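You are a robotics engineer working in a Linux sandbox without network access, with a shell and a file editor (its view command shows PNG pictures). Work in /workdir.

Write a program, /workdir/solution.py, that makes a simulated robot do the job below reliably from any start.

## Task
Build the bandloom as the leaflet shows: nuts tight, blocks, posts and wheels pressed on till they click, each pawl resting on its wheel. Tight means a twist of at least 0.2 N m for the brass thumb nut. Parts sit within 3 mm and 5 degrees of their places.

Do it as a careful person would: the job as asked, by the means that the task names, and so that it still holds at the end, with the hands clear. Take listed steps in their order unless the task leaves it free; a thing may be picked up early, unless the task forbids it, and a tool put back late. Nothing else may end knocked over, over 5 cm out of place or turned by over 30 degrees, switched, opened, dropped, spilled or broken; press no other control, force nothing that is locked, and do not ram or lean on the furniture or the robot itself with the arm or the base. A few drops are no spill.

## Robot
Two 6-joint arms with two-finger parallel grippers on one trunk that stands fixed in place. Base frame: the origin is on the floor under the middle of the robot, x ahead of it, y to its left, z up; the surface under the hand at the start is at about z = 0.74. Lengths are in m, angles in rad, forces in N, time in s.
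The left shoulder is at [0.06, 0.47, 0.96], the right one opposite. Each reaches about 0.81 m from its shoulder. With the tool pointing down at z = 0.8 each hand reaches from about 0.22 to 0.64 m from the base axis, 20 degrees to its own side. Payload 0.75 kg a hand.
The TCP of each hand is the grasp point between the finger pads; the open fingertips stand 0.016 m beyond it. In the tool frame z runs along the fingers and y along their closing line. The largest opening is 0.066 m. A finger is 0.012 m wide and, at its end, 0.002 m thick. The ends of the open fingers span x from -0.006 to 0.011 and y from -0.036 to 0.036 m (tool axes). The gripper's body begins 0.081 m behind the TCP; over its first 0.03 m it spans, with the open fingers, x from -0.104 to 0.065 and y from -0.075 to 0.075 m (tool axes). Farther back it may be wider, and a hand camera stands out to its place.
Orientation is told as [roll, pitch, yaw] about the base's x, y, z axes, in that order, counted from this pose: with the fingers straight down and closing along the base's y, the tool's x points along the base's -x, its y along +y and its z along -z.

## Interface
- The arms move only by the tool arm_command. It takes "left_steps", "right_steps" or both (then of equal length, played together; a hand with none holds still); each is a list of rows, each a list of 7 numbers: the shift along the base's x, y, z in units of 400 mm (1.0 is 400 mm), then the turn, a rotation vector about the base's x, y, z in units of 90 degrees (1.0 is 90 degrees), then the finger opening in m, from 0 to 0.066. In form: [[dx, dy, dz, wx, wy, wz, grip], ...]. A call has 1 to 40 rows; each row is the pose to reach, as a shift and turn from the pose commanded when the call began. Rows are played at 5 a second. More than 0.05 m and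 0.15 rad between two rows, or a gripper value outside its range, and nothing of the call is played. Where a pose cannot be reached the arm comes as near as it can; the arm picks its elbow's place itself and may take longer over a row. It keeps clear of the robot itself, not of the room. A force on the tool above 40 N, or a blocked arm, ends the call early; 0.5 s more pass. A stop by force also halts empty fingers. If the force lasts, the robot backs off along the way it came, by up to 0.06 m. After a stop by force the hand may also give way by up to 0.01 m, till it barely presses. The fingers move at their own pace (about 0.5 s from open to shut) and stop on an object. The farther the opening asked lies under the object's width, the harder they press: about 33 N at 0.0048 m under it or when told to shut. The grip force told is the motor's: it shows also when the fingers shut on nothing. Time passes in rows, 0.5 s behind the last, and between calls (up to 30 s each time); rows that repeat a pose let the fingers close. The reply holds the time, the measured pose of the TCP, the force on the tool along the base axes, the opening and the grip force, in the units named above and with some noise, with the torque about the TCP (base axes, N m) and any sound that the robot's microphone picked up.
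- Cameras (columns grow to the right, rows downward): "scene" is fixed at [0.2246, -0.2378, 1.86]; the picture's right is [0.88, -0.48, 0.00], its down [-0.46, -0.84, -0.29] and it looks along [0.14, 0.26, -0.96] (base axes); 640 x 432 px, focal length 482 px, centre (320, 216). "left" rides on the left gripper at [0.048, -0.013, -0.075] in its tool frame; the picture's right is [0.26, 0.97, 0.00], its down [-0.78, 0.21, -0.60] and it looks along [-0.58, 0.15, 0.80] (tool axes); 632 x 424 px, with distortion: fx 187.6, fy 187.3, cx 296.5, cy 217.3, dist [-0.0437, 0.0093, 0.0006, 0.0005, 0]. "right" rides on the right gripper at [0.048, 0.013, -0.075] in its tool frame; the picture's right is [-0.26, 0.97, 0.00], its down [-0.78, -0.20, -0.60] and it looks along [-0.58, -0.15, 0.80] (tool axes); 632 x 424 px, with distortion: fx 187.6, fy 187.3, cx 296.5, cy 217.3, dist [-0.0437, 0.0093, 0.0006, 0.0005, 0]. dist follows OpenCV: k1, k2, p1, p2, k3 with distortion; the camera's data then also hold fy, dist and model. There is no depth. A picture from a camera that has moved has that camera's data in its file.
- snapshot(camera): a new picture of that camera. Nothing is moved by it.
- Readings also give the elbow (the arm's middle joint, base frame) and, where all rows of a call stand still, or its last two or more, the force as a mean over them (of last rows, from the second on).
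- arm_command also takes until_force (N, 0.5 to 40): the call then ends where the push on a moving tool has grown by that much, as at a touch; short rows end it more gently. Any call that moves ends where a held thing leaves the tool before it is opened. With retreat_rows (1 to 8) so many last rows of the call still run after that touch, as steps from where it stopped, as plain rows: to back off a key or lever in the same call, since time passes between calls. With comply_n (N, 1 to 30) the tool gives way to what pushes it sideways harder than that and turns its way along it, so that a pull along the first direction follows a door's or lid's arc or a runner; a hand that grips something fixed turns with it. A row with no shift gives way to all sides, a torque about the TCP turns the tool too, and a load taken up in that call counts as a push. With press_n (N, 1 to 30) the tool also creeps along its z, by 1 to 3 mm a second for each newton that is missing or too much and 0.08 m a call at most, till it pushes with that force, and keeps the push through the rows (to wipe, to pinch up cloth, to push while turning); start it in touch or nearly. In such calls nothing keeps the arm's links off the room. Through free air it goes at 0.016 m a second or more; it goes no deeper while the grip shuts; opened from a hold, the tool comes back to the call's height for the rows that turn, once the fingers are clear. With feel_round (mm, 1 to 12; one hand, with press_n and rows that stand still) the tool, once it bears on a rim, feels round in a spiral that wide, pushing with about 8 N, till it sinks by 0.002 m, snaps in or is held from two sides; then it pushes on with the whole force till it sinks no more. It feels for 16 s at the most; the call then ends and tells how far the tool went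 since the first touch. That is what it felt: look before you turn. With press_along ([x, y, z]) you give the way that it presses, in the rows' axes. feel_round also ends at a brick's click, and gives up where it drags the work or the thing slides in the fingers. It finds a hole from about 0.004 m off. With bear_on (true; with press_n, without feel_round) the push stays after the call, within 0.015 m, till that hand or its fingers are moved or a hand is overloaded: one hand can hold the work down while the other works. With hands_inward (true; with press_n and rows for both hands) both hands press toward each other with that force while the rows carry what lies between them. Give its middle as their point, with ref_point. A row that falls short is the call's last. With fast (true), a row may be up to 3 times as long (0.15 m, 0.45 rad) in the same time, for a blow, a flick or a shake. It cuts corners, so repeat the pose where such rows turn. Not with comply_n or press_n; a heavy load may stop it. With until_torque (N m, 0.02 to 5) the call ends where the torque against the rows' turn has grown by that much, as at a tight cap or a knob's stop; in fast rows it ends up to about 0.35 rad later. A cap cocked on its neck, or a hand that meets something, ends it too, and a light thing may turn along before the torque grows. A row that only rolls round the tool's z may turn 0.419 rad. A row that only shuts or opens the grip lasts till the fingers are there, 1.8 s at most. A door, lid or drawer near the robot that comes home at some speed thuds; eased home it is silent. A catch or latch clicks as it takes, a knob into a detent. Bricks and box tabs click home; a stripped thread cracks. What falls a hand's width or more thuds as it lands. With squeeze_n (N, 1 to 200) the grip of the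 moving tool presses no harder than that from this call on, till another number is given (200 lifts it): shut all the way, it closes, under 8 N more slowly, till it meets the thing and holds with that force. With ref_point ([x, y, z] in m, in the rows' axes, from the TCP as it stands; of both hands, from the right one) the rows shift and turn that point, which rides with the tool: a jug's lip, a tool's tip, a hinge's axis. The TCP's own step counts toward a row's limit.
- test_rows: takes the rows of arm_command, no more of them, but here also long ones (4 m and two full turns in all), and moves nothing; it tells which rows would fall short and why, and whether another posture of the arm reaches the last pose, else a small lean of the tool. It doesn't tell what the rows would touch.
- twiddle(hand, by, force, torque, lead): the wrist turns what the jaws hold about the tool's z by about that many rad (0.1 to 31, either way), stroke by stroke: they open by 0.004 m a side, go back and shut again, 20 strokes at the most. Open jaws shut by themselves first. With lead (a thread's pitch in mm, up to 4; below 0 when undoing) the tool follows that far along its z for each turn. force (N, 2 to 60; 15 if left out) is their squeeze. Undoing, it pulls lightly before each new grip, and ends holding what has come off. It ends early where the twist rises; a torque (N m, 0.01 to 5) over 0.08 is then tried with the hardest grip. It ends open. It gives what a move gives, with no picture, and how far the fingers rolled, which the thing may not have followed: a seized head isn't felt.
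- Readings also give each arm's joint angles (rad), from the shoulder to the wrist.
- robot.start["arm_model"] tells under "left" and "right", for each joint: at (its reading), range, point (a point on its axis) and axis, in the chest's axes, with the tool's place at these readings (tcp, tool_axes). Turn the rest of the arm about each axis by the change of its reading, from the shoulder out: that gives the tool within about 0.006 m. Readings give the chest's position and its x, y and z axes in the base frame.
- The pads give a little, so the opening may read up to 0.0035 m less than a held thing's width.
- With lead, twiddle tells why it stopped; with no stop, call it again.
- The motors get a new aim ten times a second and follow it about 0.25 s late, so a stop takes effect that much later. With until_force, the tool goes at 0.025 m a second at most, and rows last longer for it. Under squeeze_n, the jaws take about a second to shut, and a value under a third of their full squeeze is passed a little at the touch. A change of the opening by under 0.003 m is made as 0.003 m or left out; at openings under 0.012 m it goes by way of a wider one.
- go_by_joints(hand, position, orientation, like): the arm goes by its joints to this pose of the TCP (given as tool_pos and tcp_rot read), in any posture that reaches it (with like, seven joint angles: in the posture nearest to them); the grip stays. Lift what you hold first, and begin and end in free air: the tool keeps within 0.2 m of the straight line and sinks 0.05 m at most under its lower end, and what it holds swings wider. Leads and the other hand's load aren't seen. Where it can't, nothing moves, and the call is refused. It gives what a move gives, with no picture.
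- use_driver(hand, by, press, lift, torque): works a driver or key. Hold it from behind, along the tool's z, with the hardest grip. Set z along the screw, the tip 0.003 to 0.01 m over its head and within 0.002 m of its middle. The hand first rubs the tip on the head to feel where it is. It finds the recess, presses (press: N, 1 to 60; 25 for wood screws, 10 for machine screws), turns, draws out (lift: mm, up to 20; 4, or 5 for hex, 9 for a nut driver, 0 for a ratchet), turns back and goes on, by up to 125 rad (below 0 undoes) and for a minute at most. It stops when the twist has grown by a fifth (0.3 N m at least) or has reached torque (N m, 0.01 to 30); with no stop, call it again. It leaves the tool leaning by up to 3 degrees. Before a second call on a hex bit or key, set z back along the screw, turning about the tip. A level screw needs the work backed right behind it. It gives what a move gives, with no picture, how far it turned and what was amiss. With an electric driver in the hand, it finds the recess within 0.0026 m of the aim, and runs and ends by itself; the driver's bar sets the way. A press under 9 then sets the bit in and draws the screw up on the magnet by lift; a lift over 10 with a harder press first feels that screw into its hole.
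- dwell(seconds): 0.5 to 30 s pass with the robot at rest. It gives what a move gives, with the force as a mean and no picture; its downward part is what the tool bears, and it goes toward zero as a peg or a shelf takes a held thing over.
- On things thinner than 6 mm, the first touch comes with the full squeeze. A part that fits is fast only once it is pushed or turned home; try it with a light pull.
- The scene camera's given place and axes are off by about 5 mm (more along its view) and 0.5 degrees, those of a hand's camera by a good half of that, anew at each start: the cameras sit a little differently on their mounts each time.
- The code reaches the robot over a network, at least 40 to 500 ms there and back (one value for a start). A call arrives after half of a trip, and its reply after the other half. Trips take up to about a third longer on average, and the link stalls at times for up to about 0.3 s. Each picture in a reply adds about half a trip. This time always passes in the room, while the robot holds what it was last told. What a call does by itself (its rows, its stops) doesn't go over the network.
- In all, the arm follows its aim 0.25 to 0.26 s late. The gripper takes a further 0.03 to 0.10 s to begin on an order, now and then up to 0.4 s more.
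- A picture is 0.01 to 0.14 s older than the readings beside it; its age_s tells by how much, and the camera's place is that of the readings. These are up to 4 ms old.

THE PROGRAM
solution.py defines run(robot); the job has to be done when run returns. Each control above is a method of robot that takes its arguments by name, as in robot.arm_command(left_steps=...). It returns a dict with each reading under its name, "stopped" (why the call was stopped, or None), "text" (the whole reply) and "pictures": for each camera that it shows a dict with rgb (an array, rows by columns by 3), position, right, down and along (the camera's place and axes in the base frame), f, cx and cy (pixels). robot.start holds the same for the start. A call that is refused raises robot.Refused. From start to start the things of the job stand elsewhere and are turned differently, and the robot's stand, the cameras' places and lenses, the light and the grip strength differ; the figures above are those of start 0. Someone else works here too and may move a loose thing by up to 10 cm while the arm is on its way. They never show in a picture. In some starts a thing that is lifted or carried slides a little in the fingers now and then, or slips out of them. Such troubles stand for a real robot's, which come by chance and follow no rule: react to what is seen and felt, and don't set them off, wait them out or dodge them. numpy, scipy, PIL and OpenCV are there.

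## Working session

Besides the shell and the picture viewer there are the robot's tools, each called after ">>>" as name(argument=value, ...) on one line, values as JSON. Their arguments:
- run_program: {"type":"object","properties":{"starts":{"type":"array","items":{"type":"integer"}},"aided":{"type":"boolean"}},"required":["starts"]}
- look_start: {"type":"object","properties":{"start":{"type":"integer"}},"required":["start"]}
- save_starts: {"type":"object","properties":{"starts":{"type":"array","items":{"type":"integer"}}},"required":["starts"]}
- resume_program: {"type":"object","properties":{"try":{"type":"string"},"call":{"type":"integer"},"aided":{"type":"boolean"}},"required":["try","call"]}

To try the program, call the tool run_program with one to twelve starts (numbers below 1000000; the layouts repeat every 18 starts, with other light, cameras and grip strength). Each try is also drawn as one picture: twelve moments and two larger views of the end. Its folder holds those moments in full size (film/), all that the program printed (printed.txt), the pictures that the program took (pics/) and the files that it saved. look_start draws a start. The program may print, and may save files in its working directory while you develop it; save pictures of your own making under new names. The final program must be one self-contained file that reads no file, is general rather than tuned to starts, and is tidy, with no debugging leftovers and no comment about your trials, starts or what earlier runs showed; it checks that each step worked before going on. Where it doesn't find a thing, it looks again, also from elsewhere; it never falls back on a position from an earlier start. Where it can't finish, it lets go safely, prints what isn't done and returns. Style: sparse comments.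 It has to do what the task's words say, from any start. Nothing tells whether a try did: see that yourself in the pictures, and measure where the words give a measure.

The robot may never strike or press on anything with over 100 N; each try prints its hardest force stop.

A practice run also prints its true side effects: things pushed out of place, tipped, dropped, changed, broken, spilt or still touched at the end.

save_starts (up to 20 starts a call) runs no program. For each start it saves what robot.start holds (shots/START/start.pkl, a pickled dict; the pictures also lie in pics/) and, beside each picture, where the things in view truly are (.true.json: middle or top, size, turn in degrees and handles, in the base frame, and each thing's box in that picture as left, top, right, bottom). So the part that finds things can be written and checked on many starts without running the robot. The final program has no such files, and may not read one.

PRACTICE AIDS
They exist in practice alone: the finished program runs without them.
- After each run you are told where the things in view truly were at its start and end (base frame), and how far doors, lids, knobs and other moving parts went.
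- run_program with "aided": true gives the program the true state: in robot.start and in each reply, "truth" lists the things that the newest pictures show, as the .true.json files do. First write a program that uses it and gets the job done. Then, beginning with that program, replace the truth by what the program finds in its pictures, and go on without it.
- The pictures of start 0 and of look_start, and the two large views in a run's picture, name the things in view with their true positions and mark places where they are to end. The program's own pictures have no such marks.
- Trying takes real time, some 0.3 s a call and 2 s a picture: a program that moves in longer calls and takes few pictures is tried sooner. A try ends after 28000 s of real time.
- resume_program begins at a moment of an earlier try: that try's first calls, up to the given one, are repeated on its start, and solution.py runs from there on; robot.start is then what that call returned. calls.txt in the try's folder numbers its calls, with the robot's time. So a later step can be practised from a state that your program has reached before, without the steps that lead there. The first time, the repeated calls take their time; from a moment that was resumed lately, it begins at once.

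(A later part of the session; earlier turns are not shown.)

```bash
cd /workdir && cat src/i_eyes.py
```

```text
# ---------------------------------------------------------------- moving about and looking

LEANS = [(0, 0, 0)] + [(t * np.cos(a), t * np.sin(a), 0) for t in (0.3, 0.6, 0.85) for a in np.arange(8) * PI / 4]
STANCES = (expm(LEANS)[:, None] @ ROUND[::2, :3, :3] @ DOWN).reshape(-1, 3, 3)
RESTING, HELD = (0.001, 0.001, 0.0004, 0.02, 0.02, 0.04), (0.0015, 0.0003, 0.0012, 0.02, 0.05, 0.02)
NEAR, FAR = np.array([0.24, -0.56]), np.array([0.77, 0.84])


class Mishap(Exception):
    """Something did not go as meant."""


class Stuck(Mishap):
    """No grasp will do."""


class Eyes:
    """The arms with their cameras, and what is known of the table. The mat is the first of the things."""

    def __init__(self, robot):
        self.robot, self.heard = robot, []
        self.arms = [Arm(robot, side, self.heard) for side in ('left', 'right')]
        self.things, self.loom, self.still, self.duds, self.scene = [], [], [], [], None
        self.rng, self.failures, self.trying, self.shunned = np.random.default_rng(0), 0, None, []

    @property
    def base(self):
        return self.loom[0]

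    @property
    def held(self):
        return [arm.held for arm in self.arms if arm.held][:1]

    def other(self, arm):
        return self.arms[arm.sign > 0]

    def loose(self, kind=None):
        return [t for t in self.things if t.kind in ([kind] if kind else KINDS) and t not in self.loom and not t.in_hand]

    def room(self, *without, arm=None, floor=TABLE):
        return Room([t for t in self.things if t not in without and not t.in_hand], self.other(arm).solids() if arm else (), floor)

    def scenery(self):
        return self.things + [Thing(LIMBS[shape], T) for arm in self.arms for shape, T in [(RAIL, arm.tool())] + hand_solids(arm.tool(), arm.gap)[1:]]

    def check(self, arm):
        """After a move: notes where the held part is, and whether it is still there."""
        thing = arm.held
        if thing:
            thing.T = arm.tool() @ arm.hold
            if arm.gap < 0.6 * arm.width or 'left the tool' in str(arm.stopped):
                thing.T = rested(thing.kind, thing.T, self.things)
                arm.held, arm.load, arm.stopped, thing.in_hand, thing.lost = None, 0.0, 'empty', False, True
                raise Mishap(f'the {thing.kind.name} slipped out')
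        if arm.stopped:
            raise Mishap(f'the {arm.side} arm stopped: {arm.stopped}')

    def travel(self, arm, T, grip=None, floor=TABLE):
        arm.bias, arm.gap = np.eye(4), arm.gap if grip is None else grip
        path = route(arm, arm.joints(T), self.room(arm=arm, floor=floor))
        if path is None:
            raise Mishap(f'no way for the {arm.side} arm')
        arm.glide(path, grip=grip)
        self.check(arm)
        if norm((arm.tool() - T)[:3, 3]) > 0.009 and norm(arm.force) < 12:
            log('say', 'ADRIFT', arm.side, mm(diff(arm.tool(), T)))  #dbg
            arm.aim, arm.adrift = arm.q + arm.lead(arm.q, 0), 1.0
            self.line(arm, T)

    def line(self, arm, T, speed=0.01, **how):
        arm.glide(list(arm.joints(between(arm.tool(), T, np.array([0.5, 1])))), speed, **how)
        self.check(arm)

    def settle(self, arm, T, tolerance=0.0008, tries=3):
        arm.settle(arm.joints(T), tolerance, tries)
        self.check(arm)

    def park(self, arm, floor=TABLE):
        T = pose(expm(-1.1 * arm.sign * EZ) @ DOWN, (0.18, 0.23 * arm.sign, 1.0))
        if not arm.held and norm(arm.tool()[:3, 3] - T[:3, 3]) > 0.03:
            self.travel(arm, T, floor=floor)
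        if not arm.held and arm.adrift:
            arm.go_by_joints(arm.joints(T))

    def overview(self):
        """A picture from the scene camera."""
        view = View(self.robot.snapshot(camera='scene')['pictures']['scene'])
        view.T = self.scene.T if self.scene else view.T
        view.cover([solid for arm in self.arms for solid in arm.solids()])
        return view

    def tour(self, arm, spots, count, height, seen=None, variety=0.3):
        """Pictures of the spots from so many places, with the hand above the height; `seen` adds up how well each was shown."""
        seen, views = np.zeros(len(spots)) if seen is None else seen, []
        hand = np.concatenate([apply(T, shape.corners) for shape, T in hand_solids(np.eye(4), WIDEST)])
        R, own = STANCES[self.rng.integers(len(STANCES), size=4000)], spots[np.argsort(-arm.sign * spots[:, 1])[:len(spots) * 3 // 5 + 1]]
        xy = own[self.rng.integers(len(own), size=len(R)), :2] + self.rng.normal(0, 0.04, (len(R), 2))
        T = pose(R, np.c_[xy, height + 0.02 - (R[:, 2] @ hand.T).min(1) + self.rng.exponential(0.03, len(R)) * (height < 0.82)])
        T = T[(slack(arm.joints(T)) > 0.08) & (T[:, 0, 3] > 0.24)][:1200]
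        lens = copy.copy(arm.lens)
        lens.T = arm.eye()
        lens.cover(hand_solids(np.eye(4), WIDEST)[1:])
        X = apply(np.float32(inv(T @ arm.eye())), np.float32(spots))
        uv, far = lens.lens(X), np.linalg.norm(X, axis=2)
        shown = ((uv > 12) & (uv < lens.size - 12)).all(-1) & ~lens.covered.ravel()[lens.cells(uv)] & (X[..., 2] > 0.4 * far)
        worth = shown * ((T @ arm.eye())[:, 2:3, 3] - MAT) / far * (0.2 / far.clip(0.12)) ** 2 * min(1, len(spots) / 100 + 0.2)
        room, q, novelty = self.room(arm=arm), arm.joints(T), np.full(len(T), 1.5)
        self.park(self.other(arm))
        while len(views) < count and novelty.any():
            i = np.argmax((1 - np.exp(-worth)) @ np.exp(-seen) * novelty ** variety + 1e-9 * novelty)
            novelty[i] = 0
            if room.clearance(hand_solids(T[i], WIDEST), 0.025) >= 0.025:
                self.travel(arm, T[i], WIDEST, height)
                views.append(arm.snapshot())
                seen += worth[i] * views[-1].open_to(spots, [t.solid for t in self.loom])
                novelty = np.minimum(novelty, np.linalg.norm((q - q[i]) * (1, 1, 1, 1, 1.3, 0.5), axis=1))
        self.park(arm, height)
        return views

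    def survey(self):
        """Finds the mat and the base, calibrates the arms by them, and finds the parts."""
        for arm in self.arms:
            arm.go_by_joints(arm.joints(pose(expm(-1.1 * arm.sign * EZ) @ DOWN, (0.18, 0.23 * arm.sign, 1.0))))
        scene = self.scene = self.overview()
        mat = find_slab(scene, SHEET, TABLE, (0.5, 0.1), (0.12, 0.22), (-0.24, 0.24), (-1.5, 0, -1.5), 0.18)
        plate = find_slab(scene, PLATE, MAT, mat.T[:2, 3], (0.1, 0.16), (0, PI), (0, 4, 0))
        self.things = [mat, find_slab(scene, LEAFLET, TABLE, mat.T[:2, 3] + (0.31, 0), (0.06, 0.17), (-0.33, 0.33), (-3, 0, 0.5))]
        spots = apply(mat.T, grid(np.arange(-0.17, 0.18, 0.04), np.arange(-0.43, 0.46, 0.04), [0.005]))
        seen, views = np.zeros(len(spots)), []
        for arm in self.arms:
            own = self.tour(arm, spots, 6, 0.86, seen, 1)
            fit_mount(arm, own)
            align_roughly(arm, [arm.locate(v) for v in own], scene, mat, plate)
            views += own
        for sigmas in ((9, 8, 7, 6, 5, 4), (4, 3, 3, 2, 2, 1.5)):
            calibrate(self.arms, [v.arm.locate(v) for v in views], scene, [mat, plate], [plate], sigmas)
        self.loom = [max((Thing(BASE, T) for T in plate.T @ HALF_TURN), key=lambda base: rate(base, views, []))]
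        self.things += self.loom + [Thing(kind, mat.T @ T) for kind, T in FITTINGS]
        spots = apply(mat.T, grid(np.arange(-0.21, 0.24, 0.04), np.arange(-0.53, 0.66, 0.04), [0.005]))
        spots = spots[level_at(self.things, spots) < MAT + 0.005]
        seen = np.zeros(len(spots))
        views += self.tour(self.arms[1], spots[spots[:, 1] < mat.T[1, 3] + 0.1], 8, 0.835)
        views += self.tour(self.arms[0], spots[spots[:, 1] > mat.T[1, 3] - 0.1], 5, 0.86)
        for sigmas in ((3, 2, 2, 1.5, 1.2, 1), (3, 2.5, 2, 1.5, 1.5, 1.2)):
            calibrate(self.arms, views, scene, [mat, self.base] + [t for t in self.loose() if t.fit > 0.52], self.things, sigmas)
            for thing, (_, T) in zip(self.things[3:], FITTINGS):
                thing.T = mat.T @ T
            self.things = [t for t in self.things if t.merit > 0.05]
            for thing in self.loose():
                refine(thing, best_views(views + [scene], thing, self.things, 6)[0], self.things)
            find(KINDS[1:], views + [scene], self.things, NEAR, FAR)
        for thing in self.loose():
            thing.lost = thing.merit < 0.04
        if self.lacking():
            self.search(self.lacking())
        self.still = self.loose()
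        log('survey', self, views)  #dbg

    def find_loom(self, view, reach):
        """Seeks the loom within the reach of where it was, and moves it if it fits clearly better elsewhere."""
        def fitted(motion):
            loom = [Thing(t.kind, motion @ t.T) for t in self.loom]
            count, fit = adjust([(view, t) for t in loom[:3]], [loom], spread(FLAT), (4, 3, 2, 2, 1.5, 1.2), others + loom)[2].T
            return count @ fit / (count.sum() + 20), loom

        centre, others = pose(p=self.base.T[:3, 3]), [t for t in self.scenery() if t not in self.loom]
        step = 0.012 if hasattr(view, 'arm') else reach
        motions = (pose(p=box_of(reach, step))[:, None] @ centre @ turn(EZ, np.arange(-7, 8) * reach) @ inv(centre)).reshape(-1, 4, 4)
        shifts = box_of(step / 2, 0.003)
        i, j = best_of(sum(edge_scores(view, t.shape, motions @ t.T, shifts, 3, 80) for t in self.loom[:3]))
        (kept, near), (fit, far) = fitted(np.eye(4)), fitted(moved(motions[i], shifts[j]))
        loom = far if fit > kept + 0.05 else near
        log('say', '  loom fit %.2f %.2f' % (kept, fit), mm(diff(loom[0].T, self.base.T)))  #dbg
        if hasattr(view, 'arm') or abs(loom[0].T - self.base.T)[:2].max(0) @ (0.15, 0, 0, 1) > 0.004:
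            for thing, found in zip(self.loom, loom):
                thing.T = found.T

    def align(self, views, *free):
        """Fits the views, the loom and the free things to one another. Returns how well the loom fits."""
        marks = [t for t in self.things if t.kind in (SHEET, BASE) or t in free or t.kind in KINDS and not t.in_hand and not t.lost
                 and min(norm(t.centre - v.T[:3, 3]) for v in views) < 0.12 + t.shape.radius]
        prior = spread(*[(0.0015, 0.006)] * len(views), (0.001, 0.001, 0.0002, 0.001, 0.001, 0.005), *[RESTING] * len(free))
        fits = adjust([(v, t) for t in marks for v in views], [[v] for v in views] + [self.loom] + [[t] for t in free], prior,
                      (3, 2.5, 2, 1.5, 1.2, 1), self.scenery())[2].reshape(len(marks), len(views), 2)
        for thing, (count, fit) in zip(marks, np.swapaxes(fits, 1, 2)):
            thing.fit = count @ fit / (count.sum() + 8)
        log('look', self, views[-1], marks)  #dbg
        count, fit = fits[[t in self.loom[:3] for t in marks]].reshape(-1, 2).T
        log('say', '  loom %d %.2f' % (count.sum(), count @ fit / (count.sum() + 1)))  #dbg
        return (count @ fit + 30) / (count.sum() + 30)

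    def look(self, arm, *free):
        """Takes a picture with the hand, and corrects by it where the hand is, the free things, and the part in the hand."""
        view = arm.snapshot()
        before, poses = view.T, [t.T for t in free]
        if self.align([view], *free) < 0.42:
            view.T = before
            for thing, T in zip(free, poses):
                thing.T = T
            self.find_loom(view, 0.024)
            self.align([view], *free)
        arm.bias = view.T @ inv(before) @ arm.bias
        for thing in free:
            sharpen(thing, [view], self.scenery(), spread(RESTING))
        if arm.held:
            self.look_in_hand(arm, view)
        return view

    def look_in_hand(self, arm, view):
        thing, tool, scenery, sigmas = arm.held, arm.tool(), self.scenery(), (6, 5, 4, 3, 2, 1.5, 1.2, 1)
        R, T = tool[:3, :3], tool @ arm.hold
        motion = np.block([[R, np.cross(R.T, apply(T, thing.kind.centre) - apply(tool, TIP)).T], [0 * R, R]])
        prior = motion @ spread(HELD) @ motion.T
        found = fitted(thing, T, [view], scenery, prior, sigmas)
        if found.fit < 0.55:
            poses = tool @ pose(expm(grid((0, -0.2, 0.2), np.arange(-0.64, 0.65, 0.08), [0])), TIP) @ pose(p=-TIP) @ arm.hold
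            shifts = grid(np.arange(-5, 6), [0], np.arange(-5, 6)) * 0.0025 @ R.T
            scores = edge_scores(view, thing.shape, poses, shifts, 3, 80)
            slid = fittest(fitted(thing, moved(poses[i], shifts[np.argmax(scores[i])]), [view], scenery, prior, sigmas)
                           for i in np.argsort(-scores.max(1))[:5])
            found = slid if slid.fit > found.fit + 0.08 else found
        thing.T, thing.fit = thing.kind.nearest(found.T, T), found.fit
        sharpen(thing, [view], scenery, prior)
        log('hold', self, view, diff(inv(tool) @ thing.T, arm.hold), thing.fit)  #dbg
        arm.hold = inv(tool) @ thing.T

    def lacking(self):
        return [kind for kind in KINDS if sum(t.kind is kind for t in self.things) < kind.count]

    def gather(self, lo, hi, count, height):
        """About so many pictures of the ground between two corners, each arm taking those on its side."""
        spots, views = grid(*[np.linspace(a, b, int((b - a) / 0.04) + 2) for a, b in zip(lo, hi)], [MAT + 0.02]), []
        for arm in self.arms:
            side = (spots[:, 1] - 0.03) * arm.sign
            own = spots[side > -0.08 if hi[1] - lo[1] > 0.15 else np.full(len(side), side.mean() > 0)]
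            views += self.tour(arm, own, int(np.ceil(count * len(own) / len(spots))), height) if len(own) else []
        for view in views:
            self.align([view])
        return views

    def search(self, kinds):
        """Looks over the whole table for the lacking parts of these kinds."""
        find(kinds, self.gather(NEAR, FAR, 12, MAT + 0.1) + [self.overview()], self.things, NEAR - 0.05, FAR + 0.05, 0.3, self.duds)
        log('say', 'search', [(t.kind.name, t.centre, round(t.merit, 2)) for t in self.things[-2:] if t.kind in kinds])  #dbg

    def refind(self, thing):
        """Seeks a lost thing where it was, then farther round; till then it stays an obstacle."""
        kind, views, others = thing.kind, [], [t for t in self.things if t is not thing]
        turns = grid([0], [0], [0], *[np.array([0, -1, 1]) * min(0.25, 0.01 / kind.shape.radius)] * 3)
        for reach, count, doubt in ((0.02, 3, 0), (0.11, 5, 0.1)):
            lo, hi = (np.clip(thing.centre[:2] + sign * (reach + kind.shape.radius / 2), NEAR, FAR) for sign in (-1, 1))
            views += self.gather(lo, hi, count, MAT + (0.1 if kind.shape.radius > 0.03 else 0.07))
            found = seek(kind, nudged(thing.T, turns), box_of(0.008, 0.004, (-0.008, -0.004, 0, 0.004)), views, others)
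            if found and found.fit > 0.5 and strain(found, others) < 0.003:
                others.append(found)
            else:
                find([kind], views + [self.overview()], others, lo - 0.05, hi + 0.05, doubt, self.duds)
            log('say', 'refind', kind.name, reach, '%.2f' % (found.fit if found else 0), [(t.centre, round(t.merit, 2)) for t in others[len(self.things) - 1:]])  #dbg
            if len(others) >= len(self.things):
                self.things = others
                return
        self.things = others
        self.search([kind])

    def take_stock(self):
        """With both hands out of the way, sees what has moved since the last time, and finds whatever is lost."""
        for arm in self.arms:
            self.park(arm)
        old, self.scene = self.scene, self.overview()
        self.find_loom(self.scene, 0.04)
        change = (tones(cv2.blur(self.scene.rgb, (2, 2))) - tones(cv2.blur(old.rgb, (2, 2)))) / np.float32([0.14, 0.1, 0.35])
        for thing in self.loose():
            P = apply(thing.T, thing.shape.skin(0.004))
            P = P[self.scene.open_to(P, in_front(old, thing, self.things)) & old.open_to(P)]
            if len(P) and thing in self.still and np.mean(abs(sample(change, old.project(P))).max(1) > 1) > 0.45:
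                thing.lost = True
        for thing in [t for t in self.loose() if t.lost and not self.held]:
            log('say', 'lost', thing.kind.name, thing.centre)  #dbg
            self.refind(thing)
        self.still = self.loose()
```

```bash
cd /workdir && cat src/j_hands.py src/l_run.py
```

```text
# ---------------------------------------------------------------- taking, passing and putting down

def dragged(T, point, ways, girth, steps=6):
    """The poses of a thing with that radius of gyration, while one of its points is dragged straight along each of the ways."""
    T, path = np.broadcast_to(T, (len(ways), 4, 4)), []
    for _ in range(steps):
        r = T[:, :3, :3] @ point * (1, 1, 0)
        spin = np.cross(r, ways / steps) / (girth ** 2 + (r * r).sum(1, keepdims=True))
        T = nudged(T, np.c_[ways / steps - np.cross(spin, r), spin])
        path.append(T)


class Hands(Eyes):
    def __init__(self, robot):
        super().__init__(robot)
        self.goals = goals()

    def far(self, P):
        """How far the points lie from the nearer shoulder."""
        return np.min([np.linalg.norm(P[..., :2] - arm.shoulder[:2], axis=-1) for arm in self.arms], 0)

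    def reach(self, arm, thing, G):
        """From just behind it, goes to the pose G in the thing's frame."""
        self.line(arm, thing.T @ G @ shift(z=-0.012))
        self.line(arm, thing.T @ G, 0.005)
        self.settle(arm, thing.T @ G, 0.001)

    def close(self, arm, thing, G, width):
        tip = pose(p=TIP)
        miss = diff(inv(thing.T @ G @ tip) @ arm.tool() @ tip, np.eye(4))
        axis = max((sign * axis for _, axis, _ in thing.kind.pinches for sign in (1, -1)), key=lambda axis: axis @ G[:3, 1])
        G = G @ tip if thing.kind.round else pose(swing(G[:3, 1], axis) @ G[:3, :3], apply(G, TIP))
        if norm(miss[:3]) < 0.006:
            arm.set_grip(0)
        log('say', '  close', arm.side, thing.kind.name, 'miss', mm(miss), 'gap', mm([arm.gap, width]), arm.squeeze)  #dbg
        if not -0.003 - 0.08 * width * thing.kind.round < arm.gap - width < 0.003:
            self.back_off(arm, width)
            thing.lost = not thing.in_hand
            raise Mishap(f'the fingers missed the {thing.kind.name}')
        arm.held, arm.hold, arm.width = thing, tip @ inv(G @ nudged(np.eye(4), miss * (1, 0, 1, 0, 1, 0))), arm.gap
        arm.load, thing.in_hand = thing.kind.mass, True
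        self.still = [t for t in self.still if t is not thing]

    def back_off(self, arm, width):
        arm.set_grip(width + 2 * SPARE)
        self.line(arm, arm.tool() @ shift(z=-BACK))

    def let_go(self, arm):
        arm.held.in_hand = self.other(arm).held is arm.held
        arm.held, arm.load = None, 0.0
        self.back_off(arm, arm.width)

    def way_out(self, thing):
        """The shift that lifts the thing, or draws it out of a place on the loom."""
        for goal in self.goals:
            off = apply(inv(self.base.T), thing.T[:3, 3]) - goal.T[:3, 3]
            if goal.kind is thing.kind and norm(np.cross(off, goal.way)) < 0.006 and abs(off @ goal.way) < goal.depth:
                return -self.base.T[:3, :3] @ goal.way * (goal.depth + 0.01 + 0.022 * (goal.kind is BOBBIN))
        return 0.03 * EZ

    def pick(self, arm, thing, G, width):
        self.park(self.other(arm))
        room, gap, out, self.trying = self.room(arm=arm), width + 2 * SPARE, self.way_out(thing), G
        far = [T for T in thing.T @ G @ pose(p=np.outer((0.085, 0.07, 0.055), -EZ))
               if slack(arm.joints(T)) > 0.03 and room.clearance(hand_solids(T, gap)) > 0.005]
        self.travel(arm, far[0] if far else thing.T @ G @ shift(z=-BACK), gap)
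        for near in range(2):
            if near:
                self.line(arm, thing.T @ G @ shift(z=-BACK), 0.02)
            before = thing.T
            self.look(arm, thing)
            log('say', '  seen', mm(diff(thing.T, before)), 'fit %.2f' % thing.fit)  #dbg
            if thing.fit < max(0.38 - 0.05 * self.failures, 0.25):
                thing.T, thing.lost, self.trying = before, True, None
                self.duds.append(thing.centre)
                raise Mishap(f'the {thing.kind.name} is not where it was')
        self.reach(arm, thing, G)
        self.close(arm, thing, G, width)
        self.line(arm, moved(arm.tool(), out), 0.006)
        self.look(arm)

    def hand_over(self, giver, T, G, width):
        """Holds the part out at T for the other hand, which takes it at G in the part's frame."""
        taker, thing, self.trying = self.other(giver), giver.held, G
        self.travel(giver, T @ inv(giver.hold))
        self.look_in_hand(giver, giver.snapshot())
        self.travel(taker, thing.T @ G @ shift(z=-BACK), width + 2 * SPARE)
        self.look_across(taker, thing)
        self.reach(taker, thing, G)
        self.close(taker, thing, G, width)
        self.let_go(giver)
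        self.check(taker)
        self.park(giver)
        self.look_in_hand(taker, taker.snapshot())

    def look_across(self, arm, thing):
        """Corrects where the hand is by the part that the other hand holds."""
        view, scenery = arm.snapshot(), self.scenery()
        before = view.T
        adjust([(view, thing)], [[view], [thing]], spread((0.0015, 0.006), (0.0003, 0.015)), (5, 4, 3, 2.5, 2, 1.5, 1.2, 1), scenery)
        arm.bias = view.T @ inv(before) @ arm.bias
        log('look', self, view, [thing])  #dbg
        log('say', '  across fit %.2f' % rate(thing, [view], scenery))  #dbg

    def fetch(self, things, destination):
        """Brings one of the things into a hand that can take it to a station. Returns the arm and the part's pose there."""
        kind = things[0].kind
        for _ in range(6):
            planner = Planner(self.arms, kind, self.room(), self.shunned)
            end, cost, links = destination(planner), 12, []
            holder = next((arm for arm in self.arms if arm.held), None)
            for thing in [None] if holder else things:
                skews = (0,) if kind.round or kind.mass > 0.03 else (0, -0.15, 0.15, -0.3, 0.3)
                start = thing and Station(planner, thing.T @ kind.same, self.room(thing), self.way_out(thing), skews=skews)
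                option = planner.chain(start, end, cost)
                if option[1]:
                    (cost, links), chosen = option, (thing, start)
            log('say', 'plan', kind.name, '%.1f' % cost, ['LR'[a] + '%.0f' % (planner.widths[g] / MM) for a, g in links])  #dbg
            if not links:
                raise Stuck(f'no way to move the {kind.name}')
            (a, g), (thing, start) = links[0], chosen
            if not holder:
                self.pick(self.arms[a], thing, inv(thing.T) @ start.best(a, g)[1], planner.widths[g])
            elif len(links) > 1:
                self.hand_over(holder, *planner.meetings[a, g, links[1][1]], planner.widths[links[1][1]])
            else:
                return holder, end.best(a, g)[0]
            log('checkpoint', self, 'holding ' + kind.name)  #dbg
        raise Mishap(f'the {kind.name} does not come to lie right in the hand')

    def put_aside(self, thing, taken=()):
        """Lays the thing on a free spot nearby; `taken` are solids to keep away from as well."""
        kind, room = thing.kind, Room([t for t in self.things if t is not thing], taken)
        spots = grid(np.arange(self.things[0].T[0, 3] - 0.15, 0.62, 0.015), np.arange(-0.55, 0.75, 0.015))
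        free = KDTree(np.concatenate(room.patches)[:, :2]).query(spots)[0] - kind.shape.radius
        rings = np.pad(spots, ((0, 0), (0, 1)))[:, None] + ROUND[::3, :3, 0] * (kind.shape.radius + 0.015)
        rings[..., 2] = levels = level_at(self.things, rings)
        mottled = tones(sample(self.scene.rgb, self.scene.project(rings.reshape(-1, 3)))).reshape(rings.shape).std(1) @ (2, 2, 1)
        i = np.argmin(np.linalg.norm(spots - thing.centre[:2], axis=1) + 10 * (0.04 - free).clip(0) + 100 * (0.015 - free).clip(0)
                      + 3 * (self.far(spots) - 0.5).clip(0) + 9 * (np.ptp(levels, axis=1) > 0.002) + mottled * (levels[:, 0] < MAT - 0.002))
        log('say', 'aside', spots[i], mm(free[i]), '%.2f' % mottled[i], levels[i, 0])  #dbg
        up = kind.ups[0] if self.failures < 4 else thing.T[2, :3]
        yaws = np.arange(1 if kind.round and abs(up[2]) > 0.99 else 12) * PI / 6
        poses = (kind.resting(up, yaws, np.tile(spots[i], (len(yaws), 1)), levels[i, 0])[:, None] @ kind.same).reshape(-1, 4, 4)
        try:
            arm, T = self.fetch([thing], lambda planner: Station(planner, poses, self.room(thing), 0.02 * EZ))
        except Stuck:
            if thing.in_hand:
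                raise
            return self.shove(thing)
        self.travel(arm, moved(T, 0.025 * EZ) @ inv(arm.hold))
        self.look(arm)
        self.line(arm, T @ inv(arm.hold), 0.005, push=-3 * EZ)
        self.let_go(arm)
        thing.T = rested(kind, thing.T, self.things)
        self.look(arm, thing)
        thing.lost = thing.fit < 0.4

    def shove(self, thing):
        """Pushes a thing that cannot be taken as it lies to where it can, with shut fingertips."""
        kind, P, room, rest = thing.kind, apply(thing.T, thing.shape.skin(0.004)), self.room(), self.room(thing)
        planner, centre, options = Planner(self.arms, kind, room, []), pose(p=thing.centre), []
        for _ in range(6000):
            way, length = expm(self.rng.uniform(0, 2 * PI) * EZ)[0], self.rng.uniform(0.02, 0.06)
            lane = P[abs((P - self.rng.choice(P)) @ np.cross(EZ, way)) < 0.005]
            touch = lane[np.argmin(lane @ way)]
            tips = touch + np.outer(np.linspace(-self.rng.uniform(0.012, 0.035), length, 6), way)
            tips[:, 2] = level_at(self.things, tips[:, None] + ROUND[::6, :3, 0] * 0.008).max() + 0.004
            tools = pose(self.rng.choice(STANCES), tips) @ pose(p=-TIP)
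            arm = max(self.arms, key=lambda arm: slack(arm.joints(tools[0])))
            if len(options) < 150 and slack(arm.joints(np.r_[tools, tools @ shift(z=-BACK)])).min() > 0.05 and tips[0, 2] < lane[:, 2].max() - 0.004:
                path = dragged(centre, touch - thing.centre, length * way[None], 0.5 * kind.shape.radius)[:, 0] @ inv(centre) @ thing.T
                gap = min([room.clearance(hand_solids(tools[0], 0), 0.004)] + [rest.clearance(hand_solids(T, 0), 0.004) for T in tools[1:]])
                free = [rest.clearance([(kind.shape, T)], ground=False) for T in path[1::2]]
                ground = level_at(self.things, apply(path[-1] @ inv(thing.T), P))
                if gap > 0.001 and min(free) > -0.001 and ground.mean() < level_at(self.things, P).mean() + 0.001 and path[-1, 0, 3] > 0.28:
                    end = rested(kind, path[-1], self.things)
                    cost = min(Station(planner, end @ kind.same, rest, 0.03 * EZ).cost.min(), 2) + 10 * max(self.far(apply(end, kind.centre)) - 0.55, 0)
                    options.append((cost + tightness(gap) - 50 * free[-1] + 3 * length, arm, inv(thing.T) @ tools[0], tips[-1] - tips[0], end))
        if not options:
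            raise Mishap(f'the {kind.name} cannot be got at')
        cost, arm, G, way, end = min(options, key=lambda option: option[0])
        log('say', 'shove', kind.name, len(options), '%.2f' % cost, mm(way, 0), 'tilt %.2f' % angle((thing.T @ G)[:3, 2], -EZ), mm(diff(end, thing.T), 0))  #dbg
        self.park(self.other(arm))
        self.travel(arm, thing.T @ G @ shift(z=-BACK), 0.0)
        self.look(arm)
        self.reach(arm, thing, G)
        thing.T, thing.lost = end, True
        self.line(arm, moved(arm.tool(), way), 0.005)
        self.line(arm, moved(arm.tool(), -0.005 * unit(way)) @ shift(z=-BACK))


# ---------------------------------------------------------------- the job

class Job(Builder):
    def persist(self, action, *details, keep=None, tries=8):
        """Repeats the action until it works; a part of the kind to keep may stay in the hand for one more try."""
        self.shunned = []
        for self.failures in range(tries):
            self.trying = None
            try:
                self.get_clear()
                for thing in self.held:
                    if thing.kind is not keep or self.failures % 3 == 2:
                        self.put_aside(thing)
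                return action(*details)
            except Exception as error:
                trouble = error
                self.shunned += [] if self.trying is None else [self.trying]
                log('mishap', error)  #dbg
        raise Mishap(trouble)

    def get_clear(self):
        """Draws a hand back from whatever it has run into or lost."""
        for arm in self.arms:
            if arm.stopped and arm.stopped != 'out of reach':
                self.line(arm, moved(arm.tool(), 0.02 * EZ) if arm.held else arm.tool() @ shift(z=-BACK))
            if arm.stopped or arm.held:
                arm.set_grip(arm.grip)
                self.check(arm)

    def review(self):
        """Makes sure that the parts which only lie in their places are still there."""
        self.take_stock()
        views = self.gather(self.base.T[:2, 3] - 0.14, self.base.T[:2, 3] + 0.14, 6, MAT + 0.15)
        for goal in self.goals:
            log('review', self, goal, views)  #dbg
            if goal.kind in (PAWL, BOBBIN, HEDDLE):
                goal.done = self.sight(goal, views) and goal.out < 0.003 and abs(goal.spin) < 0.08

    def complete(self):
        while todo := [goal for goal in self.goals if not goal.done]:
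            self.persist(self.place, todo[0], keep=todo[0].kind)

    def prepare(self):
        self.persist(self.survey, tries=3)
        log('checkpoint', self, 'survey')  #dbg
        with contextlib.suppress(Mishap):
            self.persist(self.site_base, tries=4)

    def build(self):
        self.complete()
        with contextlib.suppress(Mishap):
            self.persist(self.review, tries=2)
        self.complete()

    def withdraw(self):
        self.persist(lambda: [self.park(arm) for arm in self.arms], tries=6)


def run(robot):
    job = Job(robot)
    try:
        job.prepare()
        job.build()
    except Mishap as trouble:
        print('Gave up:', trouble)
    with contextlib.suppress(Mishap):
        job.withdraw()
    undone = [goal.kind.name for goal in job.goals if not goal.done]
    print('Not done: ' + ', '.join(undone) if undone else 'The bandloom is built.')
```

```bash
cd /workdir && cat src/k_build.py
```

```text
# ---------------------------------------------------------------- building

TIGHT = 0.26


class Builder(Hands):
    drags = 0

    def stretch(self, T):
        """How awkward the places on a base at these poses are for the arms."""
        places = [goal for goal in self.goals if goal.kind in (NUT, BOBBIN, *PRESSED)]
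        far = self.far(apply(T, [goal.T[:3, 3] for goal in places]))
        return ((far - [0.56 if goal.kind is NUT else 0.585 for goal in places]).clip(0) ** 2) @ [20000 if goal.kind is NUT else 600 for goal in places]

    def beside(self, T, things, margin):
        """For each pose of the base, which of the things are nearer than the margin to its outline or to the wheels' way."""
        def distance(P):
            x, y, z = np.moveaxis(P, -1, 0)
            return np.maximum(abs(x) - PLATE.shape.hi[0], np.maximum(y, -y - 0.055 * (z > 0.025)) - PLATE.shape.hi[1]).min(-1)

        return np.array([distance(apply(inv(T), apply(t.T, t.shape.skin(0.01)))) < margin for t in things])

    def site_base(self):
        """Drags the base by a pin to where the arms reach its places, and clears the ground there first."""
        mat = self.things[0]
        for _ in range(12):
            self.take_stock()
            small = [t for t in self.loose() if t.shape.radius < 0.06]
            fixed = [t for t in self.things[1:] if t not in small + self.loom]
            ways, best = grid(*[np.arange(-12, 13) * 0.01] * 2, [0]), (np.inf,)
            for x, y, _, h in PINS[:6]:
                pin = np.array([x, y, h]) * MM
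                path = dragged(self.base.T, pin, ways, 0.1)
                corners = apply(inv(mat.T) @ path[-1], PLATE.shape.corners)
                overhang = np.maximum(mat.shape.lo - corners, corners - mat.shape.hi)[..., :2].max((1, 2)).clip(0)
                near = self.beside(path[-1], small, 0.02) | self.beside(path[2], small, 0.005)
                cost = (self.stretch(path[-1]) + 0.7 * near.sum(0) + (overhang / 0.01) ** 2 + 4 * np.linalg.norm(ways, axis=1) + ways.any(1) * (0.7 + 2 * self.drags + 0.5 * (h < 20))
                        + 9 * (self.beside(path[-1], fixed, 0.012) | self.beside(path[2], fixed, 0.004)).sum(0)
                        + 99 * ways.any(1) * (norm((apply(self.base.T, pin) - self.arms[0].shoulder)[:2]) > 0.66))
                i = np.argmin(cost)
                if cost[i] < best[0]:
                    best = cost[i], pin, ways[i], path[:, i], [t for t, close in zip(small, near[:, i]) if close]
            _, pin, way, path, blocking = best
            log('say', 'site', best[0], mm(pin, 0), mm(way, 0), 'stretch', self.stretch(self.base.T), self.stretch(path[-1]), [t.kind.name for t in blocking])  #dbg
            if blocking:
                self.put_aside(blocking[0], [(PLATE.shape, T @ at_mm(y=y)) for T in path[[2, -1]] for y in (0, -55)])
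            elif way.any():
                self.drag(pin, way)
                self.drags += 1
            else:
                return
            log('checkpoint', self, 'site')  #dbg

    def drag(self, pin, way):
        arm, start = self.arms[0], apply(self.base.T, pin - 0.007 * EZ * (pin[2] > 0.02) - 0.006 * EZ * (pin[2] < 0.02))
        self.park(self.other(arm))
        out = unit((start - arm.shoulder) * (1, 1, 0))
        options = [pose(expm(np.cross(out, EZ) * tilt) @ expm(EZ * heading(out)) @ DOWN, start) @ pose(p=-TIP) for tilt in (0, 0.2, 0.4, 0.6)]
        T = next(T for T in options if slack(arm.joints(moved(T, np.array([0 * way, way, 0.03 * EZ])))).min() > 0.1)
        G = inv(self.base.T) @ T
        self.travel(arm, T @ shift(z=-BACK), 0.02)
        self.look(arm)
        self.reach(arm, self.base, G)
        arm.set_grip(0)
        before = arm.tool()
        if arm.gap > 0.003:
            self.line(arm, moved(before, way), 0.005, push=unit(way) * 6)
            way = (arm.tool() - before)[:3, 3] * (1, 1, 0)
            self.base.T = dragged(self.base.T, pin, way[None], 0.1, 30)[-1, 0]
        self.back_off(arm, 0.01)
        self.line(arm, moved(arm.tool(), 0.04 * EZ), grip=WIDEST)
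        self.find_loom(arm.snapshot(), 0.024)
        self.look(arm)

    def insert(self, arm, goal, place):
        """Puts the held part to its place, given in the base's frame, searching under a light push where it sticks."""
        def tool(out, aside=0.0, spin=0.0):
            motion = np.concatenate(np.broadcast_arrays(aside - np.multiply.outer(out, way), np.multiply.outer(spin, way)), -1)
            return nudged(self.base.T @ aim, motion) @ inv(arm.hold)

        def off():
            return diff(inv(self.base.T) @ arm.held.T, aim)

        def left():
            return -off()[:3] @ goal.way

        def go(out, free):
            self.line(arm, tool(out), 0.002)
            arm.steer(self.base.T[:3, :3] @ (off()[:3] * free))
            log('say', '  tap', mm(off()), arm.force)  #dbg

        def spiral(out):
            s, start = np.linspace(0, 1, 38), self.rng.uniform(0, 2 * PI)
            angles, size = 16 * s + start, np.minimum(6 * s, 1.2 - 1.2 * s)
            aside = np.outer(np.cos(angles), self.base.T[:3, 0]) + np.outer(np.sin(angles), np.cross(way, self.base.T[:3, 0]))
            spin = min(0.06, 0.004 / goal.kind.shape.radius) * np.sin(27 * s + start) * (upright and goal.kind not in (NUT, BOBBIN))
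            arm.sweep(arm.joints(tool(out - stride * (0.35 + 0.45 * s), 0.7 * stride * size[:, None] * aside, size * spin)), np.zeros(3))
            self.check(arm)

        way, upright = self.base.T[:3, :3] @ goal.way, goal.way[2] < 0
        aim, out, stride = place, goal.depth, 0.008 if upright else 0.005
        self.park(self.other(arm))
        self.travel(arm, tool(goal.depth + 0.014))
        self.look(arm)
        for attempt in range(12):
            if attempt % 3 == 0:
                aim = moved(place, self.rng.normal(0, 0.0012 * (attempt > 3), 3) * (1 - abs(goal.way)))
                self.line(arm, tool(out + 0.004), 0.005)
                self.look(arm)
                self.settle(arm, tool(out + 0.002), 0.0006, 4)
                log('say', '  hover', mm(off()))  #dbg
            else:
                spiral(out)
                self.look(arm)
                log('say', '  spiral', mm(off()), arm.force)  #dbg
            while left() > 0.2 * stride:
                out = left()
                go(max(out - stride, -stride / 2), 1 - abs(goal.way))
                if left() > out - 0.4 * stride:
                    break
            if left() < goal.play:
                self.look(arm)
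                log('say', '  in', mm(off()))  #dbg
            out = left()
            if out < goal.play:
                break
        else:
            self.line(arm, tool(goal.depth + 0.014))
            raise Mishap(f'the {goal.kind.name} does not go in')
        aim = place
        for _ in range(4):
            if goal.kind in (BLOCK, POST, HEDDLE) and abs(off()[1]) > 0.0011:
                go(left() + 0.002, EY)

    def put_in(self, goal):
        """Brings a part to the goal and lets it go there. Returns the arm that did it."""
        if not self.held and not self.loose(goal.kind):
            self.search([goal.kind])
        if not self.held and not self.loose(goal.kind):
            raise Mishap(f'no {goal.kind.name} is to be found')
        try:
            arm, T = self.fetch(self.held or self.loose(goal.kind), lambda planner: goal.station(planner, self.base, self.room()))
        except Stuck:
            self.make_way(goal)
            raise
        self.insert(arm, goal, inv(self.base.T) @ T)
        log('checkpoint', self, 'inserted ' + goal.kind.name)  #dbg
        return self.release(arm, goal)

    def make_way(self, goal):
        """When no grasp will do: looks again, then moves the part, and in turn with that what lies near it or its place."""
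        thing = self.rng.choice(self.held or self.loose(goal.kind))
        near = [t for t in self.loose() if t is not thing and max(overlap(t, thing), overlap(t, Thing(goal.kind, self.base.T @ goal.T))) > -0.03]
        if not self.failures and not self.held:
            thing.lost = True
            self.duds.append(thing.centre)
        else:
            self.put_aside(self.rng.choice(near) if near and self.failures % 3 == 0 and not self.held else thing)

    def release(self, arm, goal):
        if goal.kind in (BLOCK, POST):
            self.press(arm, goal, 24)
        goal.thing, arm.held.T = arm.held, self.base.T @ goal.T
        self.loom.append(goal.thing)
        self.let_go(arm)
        return arm

    def sight(self, goal, views):
        """Fits the goal's part to the views, near its place. Tells whether they show it there."""
        thing, way = goal.thing, self.base.T[:3, :3] @ goal.way
        scenery, along = [t for t in self.scenery() if t is not thing], np.outer(way, way)
        prior = spread((0.001, 0.02)) + block_diag(0.003 ** 2 * along, 0.06 ** 2 * along)
        found = fittest(fitted(thing, moved(self.base.T @ goal.T, -out * way), views, scenery, prior) for out in (0, 0.004, 0.008, 0.012))
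        sharpen(found, views, scenery, prior)
        thing.T, thing.fit = found.T, found.fit
        log('say', '  sight', len(views), '%.2f' % thing.fit)  #dbg
        return goal.admits(inv(self.base.T) @ thing.T) and thing.fit > (0.47 if len(views) < 2 else 0.4)

    def inspect(self, goal, arm=None):
        """Makes sure that the goal's part is in its place: by the hand that is there, else from several sides."""
        centre = apply(self.base.T @ goal.T, goal.kind.centre)
        if not (arm and self.sight(goal, [self.look(arm)]) or self.sight(goal, self.gather(centre[:2] - 0.03, centre[:2] + 0.03, 4, MAT + 0.11))):
            self.disown(goal)
            raise Mishap(f'the {goal.kind.name} is not in its place')

    def disown(self, goal):
        self.loom.remove(goal.thing)
        goal.thing.lost, goal.thing, goal.done, goal.clicked = True, None, False, False

    def place(self, goal):
        self.take_stock()
        stray = [t for t in self.loose(goal.kind) if not goal.thing and not self.held and norm((t.T - self.base.T @ goal.T)[:3, 3]) < 0.01]
        if stray and goal.presses < 3 and goal.admits(inv(self.base.T) @ stray[0].T):
            goal.thing = stray[0]
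            self.loom.append(goal.thing)
        else:
            self.inspect(goal, None if goal.thing else self.put_in(goal))
        if goal.kind is NUT:
            self.screw(goal)
        elif goal.kind is PAWL:
            self.bed(goal)
        if not self.listen(goal) and goal.kind in PRESSED:
            self.press_home(goal)
        goal.done, goal.thing.T = True, self.base.T @ goal.T
        log('checkpoint', self, 'placed ' + goal.kind.name)  #dbg

    def listen(self, goal):
        """Whether the goal's part has clicked in; a pop casts doubt on its neighbours too."""
        for sound in self.heard:
            for other in self.goals if sound == 'pop' else ():
                if other.kind in PRESSED and norm((other.T - goal.T)[:3, 3]) < 0.06:
                    other.done = other.clicked = False
            goal.clicked = sound != 'pop'
        self.heard.clear()
        return goal.clicked

    def press(self, arm, goal, limit):
        """Pushes down harder and harder until the part snaps in or gives way, and then only lightly."""
        q, start = arm.q, arm.tool()
        for force in range(6, 60, 4):
            if self.listen(goal) or arm.stopped or force > 6 and arm.force[2] > limit or (start - arm.tool())[2, 3] > 0.01:
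                break
            arm.play([arm.pushing(q, -force * EZ)] * 3)
            log('say', '  press', force, mm(diff(inv(self.base.T) @ arm.tool(), inv(self.base.T) @ start)[:3]), arm.force)  #dbg
        arm.play(np.linspace(arm.aim, arm.pushing(arm.q, -4 * EZ), 4)[1:])

    def approach(self, places, gap, leans):
        """Takes the hand that suits best to just behind one of the fingertips' poses, given in the base's frame, leaning if need be.

        Returns the arm and the tool's pose at that place.
        """
        def cost(arm, G, lean):
            T = self.base.T @ G
            reach = awkwardness(arm.joints(np.array([T, T @ shift(z=-BACK)]))).max() + norm(lean) ** 2
            return reach + tightness(room.clearance(hand_solids(T @ shift(z=-0.006), gap), 0.01)) if reach < np.inf else reach

        room = self.room()
        options = [(arm, place @ pose(expm(lean)) @ flip @ pose(p=-TIP), lean)
                   for place, arm, flip, lean in itertools.product(places, self.arms, HALF_TURN, np.array(leans))]
        arm, G, _ = min(options, key=lambda option: cost(*option))
        log('say', '  approach', arm.side, '%.2f' % cost(arm, G, _), _, mm(apply(G, TIP), 0))  #dbg
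        self.park(self.other(arm))
        self.travel(arm, self.base.T @ G @ shift(z=-BACK), gap)
        self.look(arm)
        return arm, G

    def pinch(self, places, gap):
        """Pinches a part against the side's wall. Returns the arm that did it."""
        arm, G = self.approach(places, gap, np.outer(np.arange(-3, 4) * 0.27, EY))
        self.reach(arm, self.base, G)
        arm.set_grip(0)
        log('say', '  pinch', mm(arm.gap), arm.squeeze, mm(diff(inv(self.base.T) @ arm.tool(), G)))  #dbg
        self.back_off(arm, gap - 2 * SPARE)
        return arm

    def press_home(self, goal):
        """Pushes a block or a post down with the fingertips, or pinches a wheel on."""
        x, y, z = goal.T[:3, 3]
        if goal.kind is WHEEL:
            arm = self.pinch([pose(expm(-0.27 * s * EZ) @ DOWN, (x + 0.0165 * s, y - 0.0065, z + 0.003)) for s in (np.sign(x), -np.sign(x))], WIDEST)
        else:
            place = pose(expm(PI / 2 * EZ * (goal.kind is POST)) @ DOWN, (x, y, z + goal.kind.shape.hi[2] + max(goal.out, 0.002) + 0.004))
            arm, G = self.approach([place], 0.015 if goal.kind is POST else 0.003, LEANS[:17])
            self.reach(arm, self.base, G)
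            self.line(arm, moved(arm.tool(), -0.004 * EZ), 0.002)
            self.press(arm, goal, 33)
            self.line(arm, arm.tool() @ shift(z=-BACK))
        goal.presses += 1
        self.inspect(goal, arm)
        if not self.listen(goal) and (goal.out > 0.0012 or goal.presses < 2):
            if goal.presses % 3 == 0:
                self.disown(goal)
            raise Mishap(f'the {goal.kind.name} does not click')

    def bed(self, goal):
        """Pinches a pawl up to the wall if it stands off, and turns the wheel on until the pawl drops between two teeth."""
        x, y, z = goal.T[:3, 3]
        for attempt in range(5):
            if goal.out > 0.0018 and attempt % 3 == 0:
                arm = self.pinch([pose(DOWN, (x + 0.011 * np.sign(x), y + 0.006, z - 0.004))], 0.05)
            elif goal.spin * np.sign(x) > 0.06:
                arm, G = self.approach([pose(expm(PI / 2 * EZ) @ DOWN, (x + 0.052 * np.sign(x), y - 0.002, z - 0.008))], 0.0, LEANS)
                self.reach(arm, self.base, G)
                self.line(arm, moved(arm.tool(), -0.013 * EZ), 0.002)
                self.line(arm, arm.tool() @ shift(z=-BACK - 0.013))
            else:
                return
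            self.inspect(goal, arm)

    def screw(self, goal):
        """Runs the nut down its stud, stroke by stroke, and near the end in short steps while watching the twist."""
        def joints(rolls, height=0.0):
            level = pose(DOWN, (self.base.T @ goal.T)[:3, 3] + (thread + height) * EZ)
            return arm.joints(level @ turn(EZ, rolls - arm.joints(level)[5]) @ pose(p=-TIP))

        nut, thread, idle, twist, misses = goal.thing, np.clip(goal.out, 0, 0.006), [0.1], 0.0, 0
        arm, _ = self.approach([pose(DOWN, goal.T[:3, 3] + 0.013 * EZ)], 0.032, [(0, 0, 0)])
        for _ in range(14):
            arm.glide([joints(arm.q[5], 0.013)], grip=0.032)
            arm.roll(-2.8)
            nut.T = self.base.T @ goal.T @ shift(z=thread)
            self.look(arm)
            arm.glide([joints(-2.8, 0.006), joints(-2.8)], 0.004)
            arm.settle(joints(-2.8), 0.001)
            arm.set_grip(0)
            gap, start, roll = arm.gap, apply(arm.tool(), TIP), -2.8
            misses += abs(gap - 0.025) > 0.003
            while abs(gap - 0.025) < 0.003 and roll < 2.75 and twist < TIGHT and arm.gap > 0.023 and norm(apply(arm.tool(), TIP) - start) < 0.006:
                step = min(0.08 if twist > 0.07 else 0.28 if thread < 0.003 else 5.6, 2.8 - roll)
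                path, roll = joints(np.linspace(roll, roll + step, int(step / 0.14) + 2)), roll + step
                turned = arm.sweep(path, -6 * EZ, **{'until_torque': 0.2} if step > 1 else {})
                twist = arm.torque[2] - np.median(idle) if turned else max(twist, 0.1)
                idle += [arm.torque[2]] if turned and twist < 0.07 else []
                log('say', '  twist', '%.2f %.2f' % (arm.q[5], twist), mm(apply(inv(arm.tool()), nut.T[:3, 3])), mm(arm.gap)) if twist > 0.07 or step > 1 else 0  #dbg
                if not turned:
                    break
            thread = max(thread - (arm.q[5] + 2.8) / (2 * PI) * MM, 0.0)
            arm.glide([arm.q])
            arm.set_grip(0.032)
            if twist >= TIGHT or misses > 1:
                break
        self.line(arm, arm.tool() @ shift(z=-BACK))
        self.inspect(goal, arm)
        if twist < TIGHT or goal.out > 0.003:
            raise Mishap('the nut does not come tight')
```

```bash
cd /workdir && cat dev/harness.py && cat dev/x_j.py && cat dev/debug.py && ls runs | tail -15 && du -sh runs && df -h /workdir | tail -1
```

```text
# dev harness: call counting, checkpoints, overlays
import io, traceback, glob
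sys.path.insert(0,'/workdir/dev')
def mm(x,k=1): return ' '.join('%.*f'%(k,v*1e3) for v in np.ravel(x))
OUT=open('trace.txt','a')
def say(*a): print('[%d]'%Proxy.n,*a,file=OUT,flush=True)
class Proxy:
    n=0;last=None
    def __init__(s,r): s.r=r;s.start=r.start;s.Refused=r.Refused
    def __getattr__(s,name):
        f=getattr(s.r,name)
        def call(**k):
            Proxy.n+=1
            if Proxy.n>LIMIT: raise Halt('call limit')
            try: out=f(**k)
            except s.Refused as e: say('REFUSED',name,str(e)[:200]);raise
            if 'left_tool_pos' in out:
                Proxy.last=(Proxy.n,key(out))
                extra=[l for l in out['text'].splitlines() if not any(l.startswith(p) for p in ('clock','left_','right_','chest','left joints allow','right joints allow')) and 'joints allow' not in l]
                if extra or out['stopped']: say('  >>',name,out['stopped'] or '',' / '.join(l for l in extra if l!=out['stopped'])[:700])
            return out
        return call
def key(r): return '%.1f_%s'%(r['clock'],'_'.join('%.4f'%x for x in np.r_[r['left_tool_pos'][:2],r['right_tool_pos'][:2]]))
NAMED={k.name+str(i):k for i,k in enumerate(KINDS+[SHEET,LEAFLET,PLATE]+[k for k,_ in FITTINGS])}
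NAMED.update({'shape'+n:k.shape for n,k in list(NAMED.items())})
class Halt(BaseException): pass
LIMIT=2300
class Out(pickle.Pickler):
    def persistent_id(s,o):
        if isinstance(o,Proxy): return 'robot'
        if isinstance(o,(Kind,Shape)): return next(n for n,k in NAMED.items() if k is o)
    def reducer_override(s,o):
        if isinstance(o,np.random.Generator): return np.random.default_rng,(int(o.bit_generator.state['state']['state']%1000),)
        if isinstance(o,View): o.maps={}
        if isinstance(o,type) and o.__module__==View.__module__: return str,('cls:'+o.__name__,)
        if type(o).__module__==View.__module__ and not isinstance(o,type) and not callable(o): return getattr,(Maker,type(o).__name__),o.__dict__
        return NotImplemented
class _Maker:
    def __getattr__(s,n): c=globals()[n];return c.__new__(c)
    def __reduce__(s): raise
Maker=_Maker()
Out.persistent_id0=Out.persistent_id
Out.persistent_id=lambda s,o:'maker' if o is Maker else s.persistent_id0(o)
def dump(o,path):
    with open(path,'wb') as f: Out(f).dump(o)
def undump(path,robot=None):
    class In(pickle.Unpickler):
        def persistent_load(s,n): return robot if n=='robot' else Maker if n=='maker' else NAMED[n]
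    return In(open(path,'rb')).load()
def checkpoint(job,what=''):
    os.makedirs('/workdir/dev/ck',exist_ok=True)
    dump((Proxy.last[0],job),'/workdir/dev/ck/%s.pkl'%Proxy.last[1]);say('== checkpoint',Proxy.last[0],what,'cpu %.0f'%time.process_time())
def on_hold(job,view,d,f):
    say('  hold',mm(d),'fit %.2f'%f);on_look(job,view,[t for t in job.things if t in job.loom or t.kind is SHEET])
def on_look(job,view,marks):
    import lib
    held=[a.held for a in job.arms if a.held]
    im=lib.label(lib.overlay(view,marks+[h for h in held if h not in marks],1.5,(110,40,480,370),scenery=job.scenery(),gamma=.8),Proxy.n)
    cv2.imwrite('look%04d.jpg'%Proxy.n,im,[cv2.IMWRITE_JPEG_QUALITY,88])
    dump((job,view),'look%04d.pkl'%Proxy.n) if KEEP else 0
KEEP=True
def on_survey(job,views):
    dump((job,views),'survey.pkl')
    say(' '.join('%s %s'%(k.name[:3],','.join('%d'%(100*t.merit) for t in job.things if t.kind is k)+'-'*(k.count-sum(t.kind is k for t in job.things))) for k in KINDS[1:]))
def on_mishap(e):
    say('MISHAP',e) if isinstance(e,Mishap) else say('MISHAP BUG',traceback.format_exc()[-700:])
    on_mishap.n=getattr(on_mishap,'n',0)+1
    if on_mishap.n>24: raise Halt('mishaps')
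def on_review(job,goal,views):
    if goal is job.goals[0]: dump((job,views),'review.pkl')
    if goal.kind not in (PAWL,BOBBIN,HEDDLE): job.sight(goal,views);goal.thing.T=job.base.T@goal.T
HOOKS.update(mishap=on_mishap,review=on_review,look=on_look,survey=on_survey,checkpoint=checkpoint,say=say,hold=on_hold)
def begin(robot,cls):
    robot=Proxy(robot)
    if robot.start['clock']>0:
        num=lambda k:np.array(k.split('_'),float)*(.01,1,1,1,1)
        f=min(sorted(glob.glob('/workdir/dev/ck/*.pkl'),key=os.path.getmtime)[::-1],key=lambda f:round(abs(num(os.path.basename(f)[:-4])-num(key(robot.start)))@(3,1,1,1,1),3))
        assert abs(num(os.path.basename(f)[:-4])-num(key(robot.start))).max()<.03,(f,key(robot.start))
        n,job=undump(f,robot);Proxy.n=n;Proxy.last=(n,key(robot.start))
        job.__class__=cls
        for a in job.arms: a.read(robot.start)
        job.heard.clear()
        for a in job.arms:
            if abs(a.aim-a.q-a.lead(a.q,0)).max()>.015 and not a.held: a.aim,a.adrift=a.q+a.lead(a.q,0),1.
        fresh=goals()
        for g,h in zip(fresh,job.goals): g.__dict__.update({k:v for k,v in h.__dict__.items() if k in ('thing','done','clicked','presses','out','spin')})
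        job.goals=fresh
        return job,True
    job=cls(robot)
    for a in job.arms: a.lens.rgb=None
    return job,False
exec(open('/workdir/dev/harness.py').read())
def run(robot):
    job,resumed=begin(robot,Job)
    try:
        try:
            for goal in [g for g in job.goals if not g.done][:1]:
                for arm in job.arms:
                    if arm.held and norm((arm.held.T-job.base.T@goal.T)[:3,3])<.009: job.release(arm,goal)
            if not resumed: job.prepare()
            elif len(job.loom)==1 and not any(t.kind in (PLAIN,EARED) for t in job.held): job.persist(job.site_base,tries=4)
            job.build()
        except Mishap as e: say('GAVE UP',e)
        with contextlib.suppress(Mishap): job.withdraw()
    except Halt as e: say('GAVE UP halt',e)
    import resource;say('END cpu %.0f mem %d'%(time.process_time(),resource.getrusage(0).ru_maxrss/1000),'UNDONE',[g.kind.name for g in job.goals if not g.done]);savelog()
    print('undone',[g.kind.name for g in job.goals if not g.done])


import pickle, time, os, sys
np.set_printoptions(precision=4, suppress=True, linewidth=200)
LOG, HOOKS = [], {}
def log(tag, *a):
    if tag in HOOKS: return HOOKS[tag](*a)
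    if tag in ('play', 'glide', 'option'): LOG.append((tag,) + tuple({k: v for k, v in x.items() if k != 'pictures'} if isinstance(x, dict) else x.copy() if isinstance(x, np.ndarray) else x for x in a))
def savelog():
    pickle.dump(LOG, open('log.pkl', 'wb'))
039_start3
039_start4
039_start5
040_start19
040_start20
040_start22
040_start23
040_start24
040_start26
040_start27
040_start29
040_start30
040_start33
040_start34
040_start35
13G	runs
/dev/vda        252G   16G   66G  20% /
```

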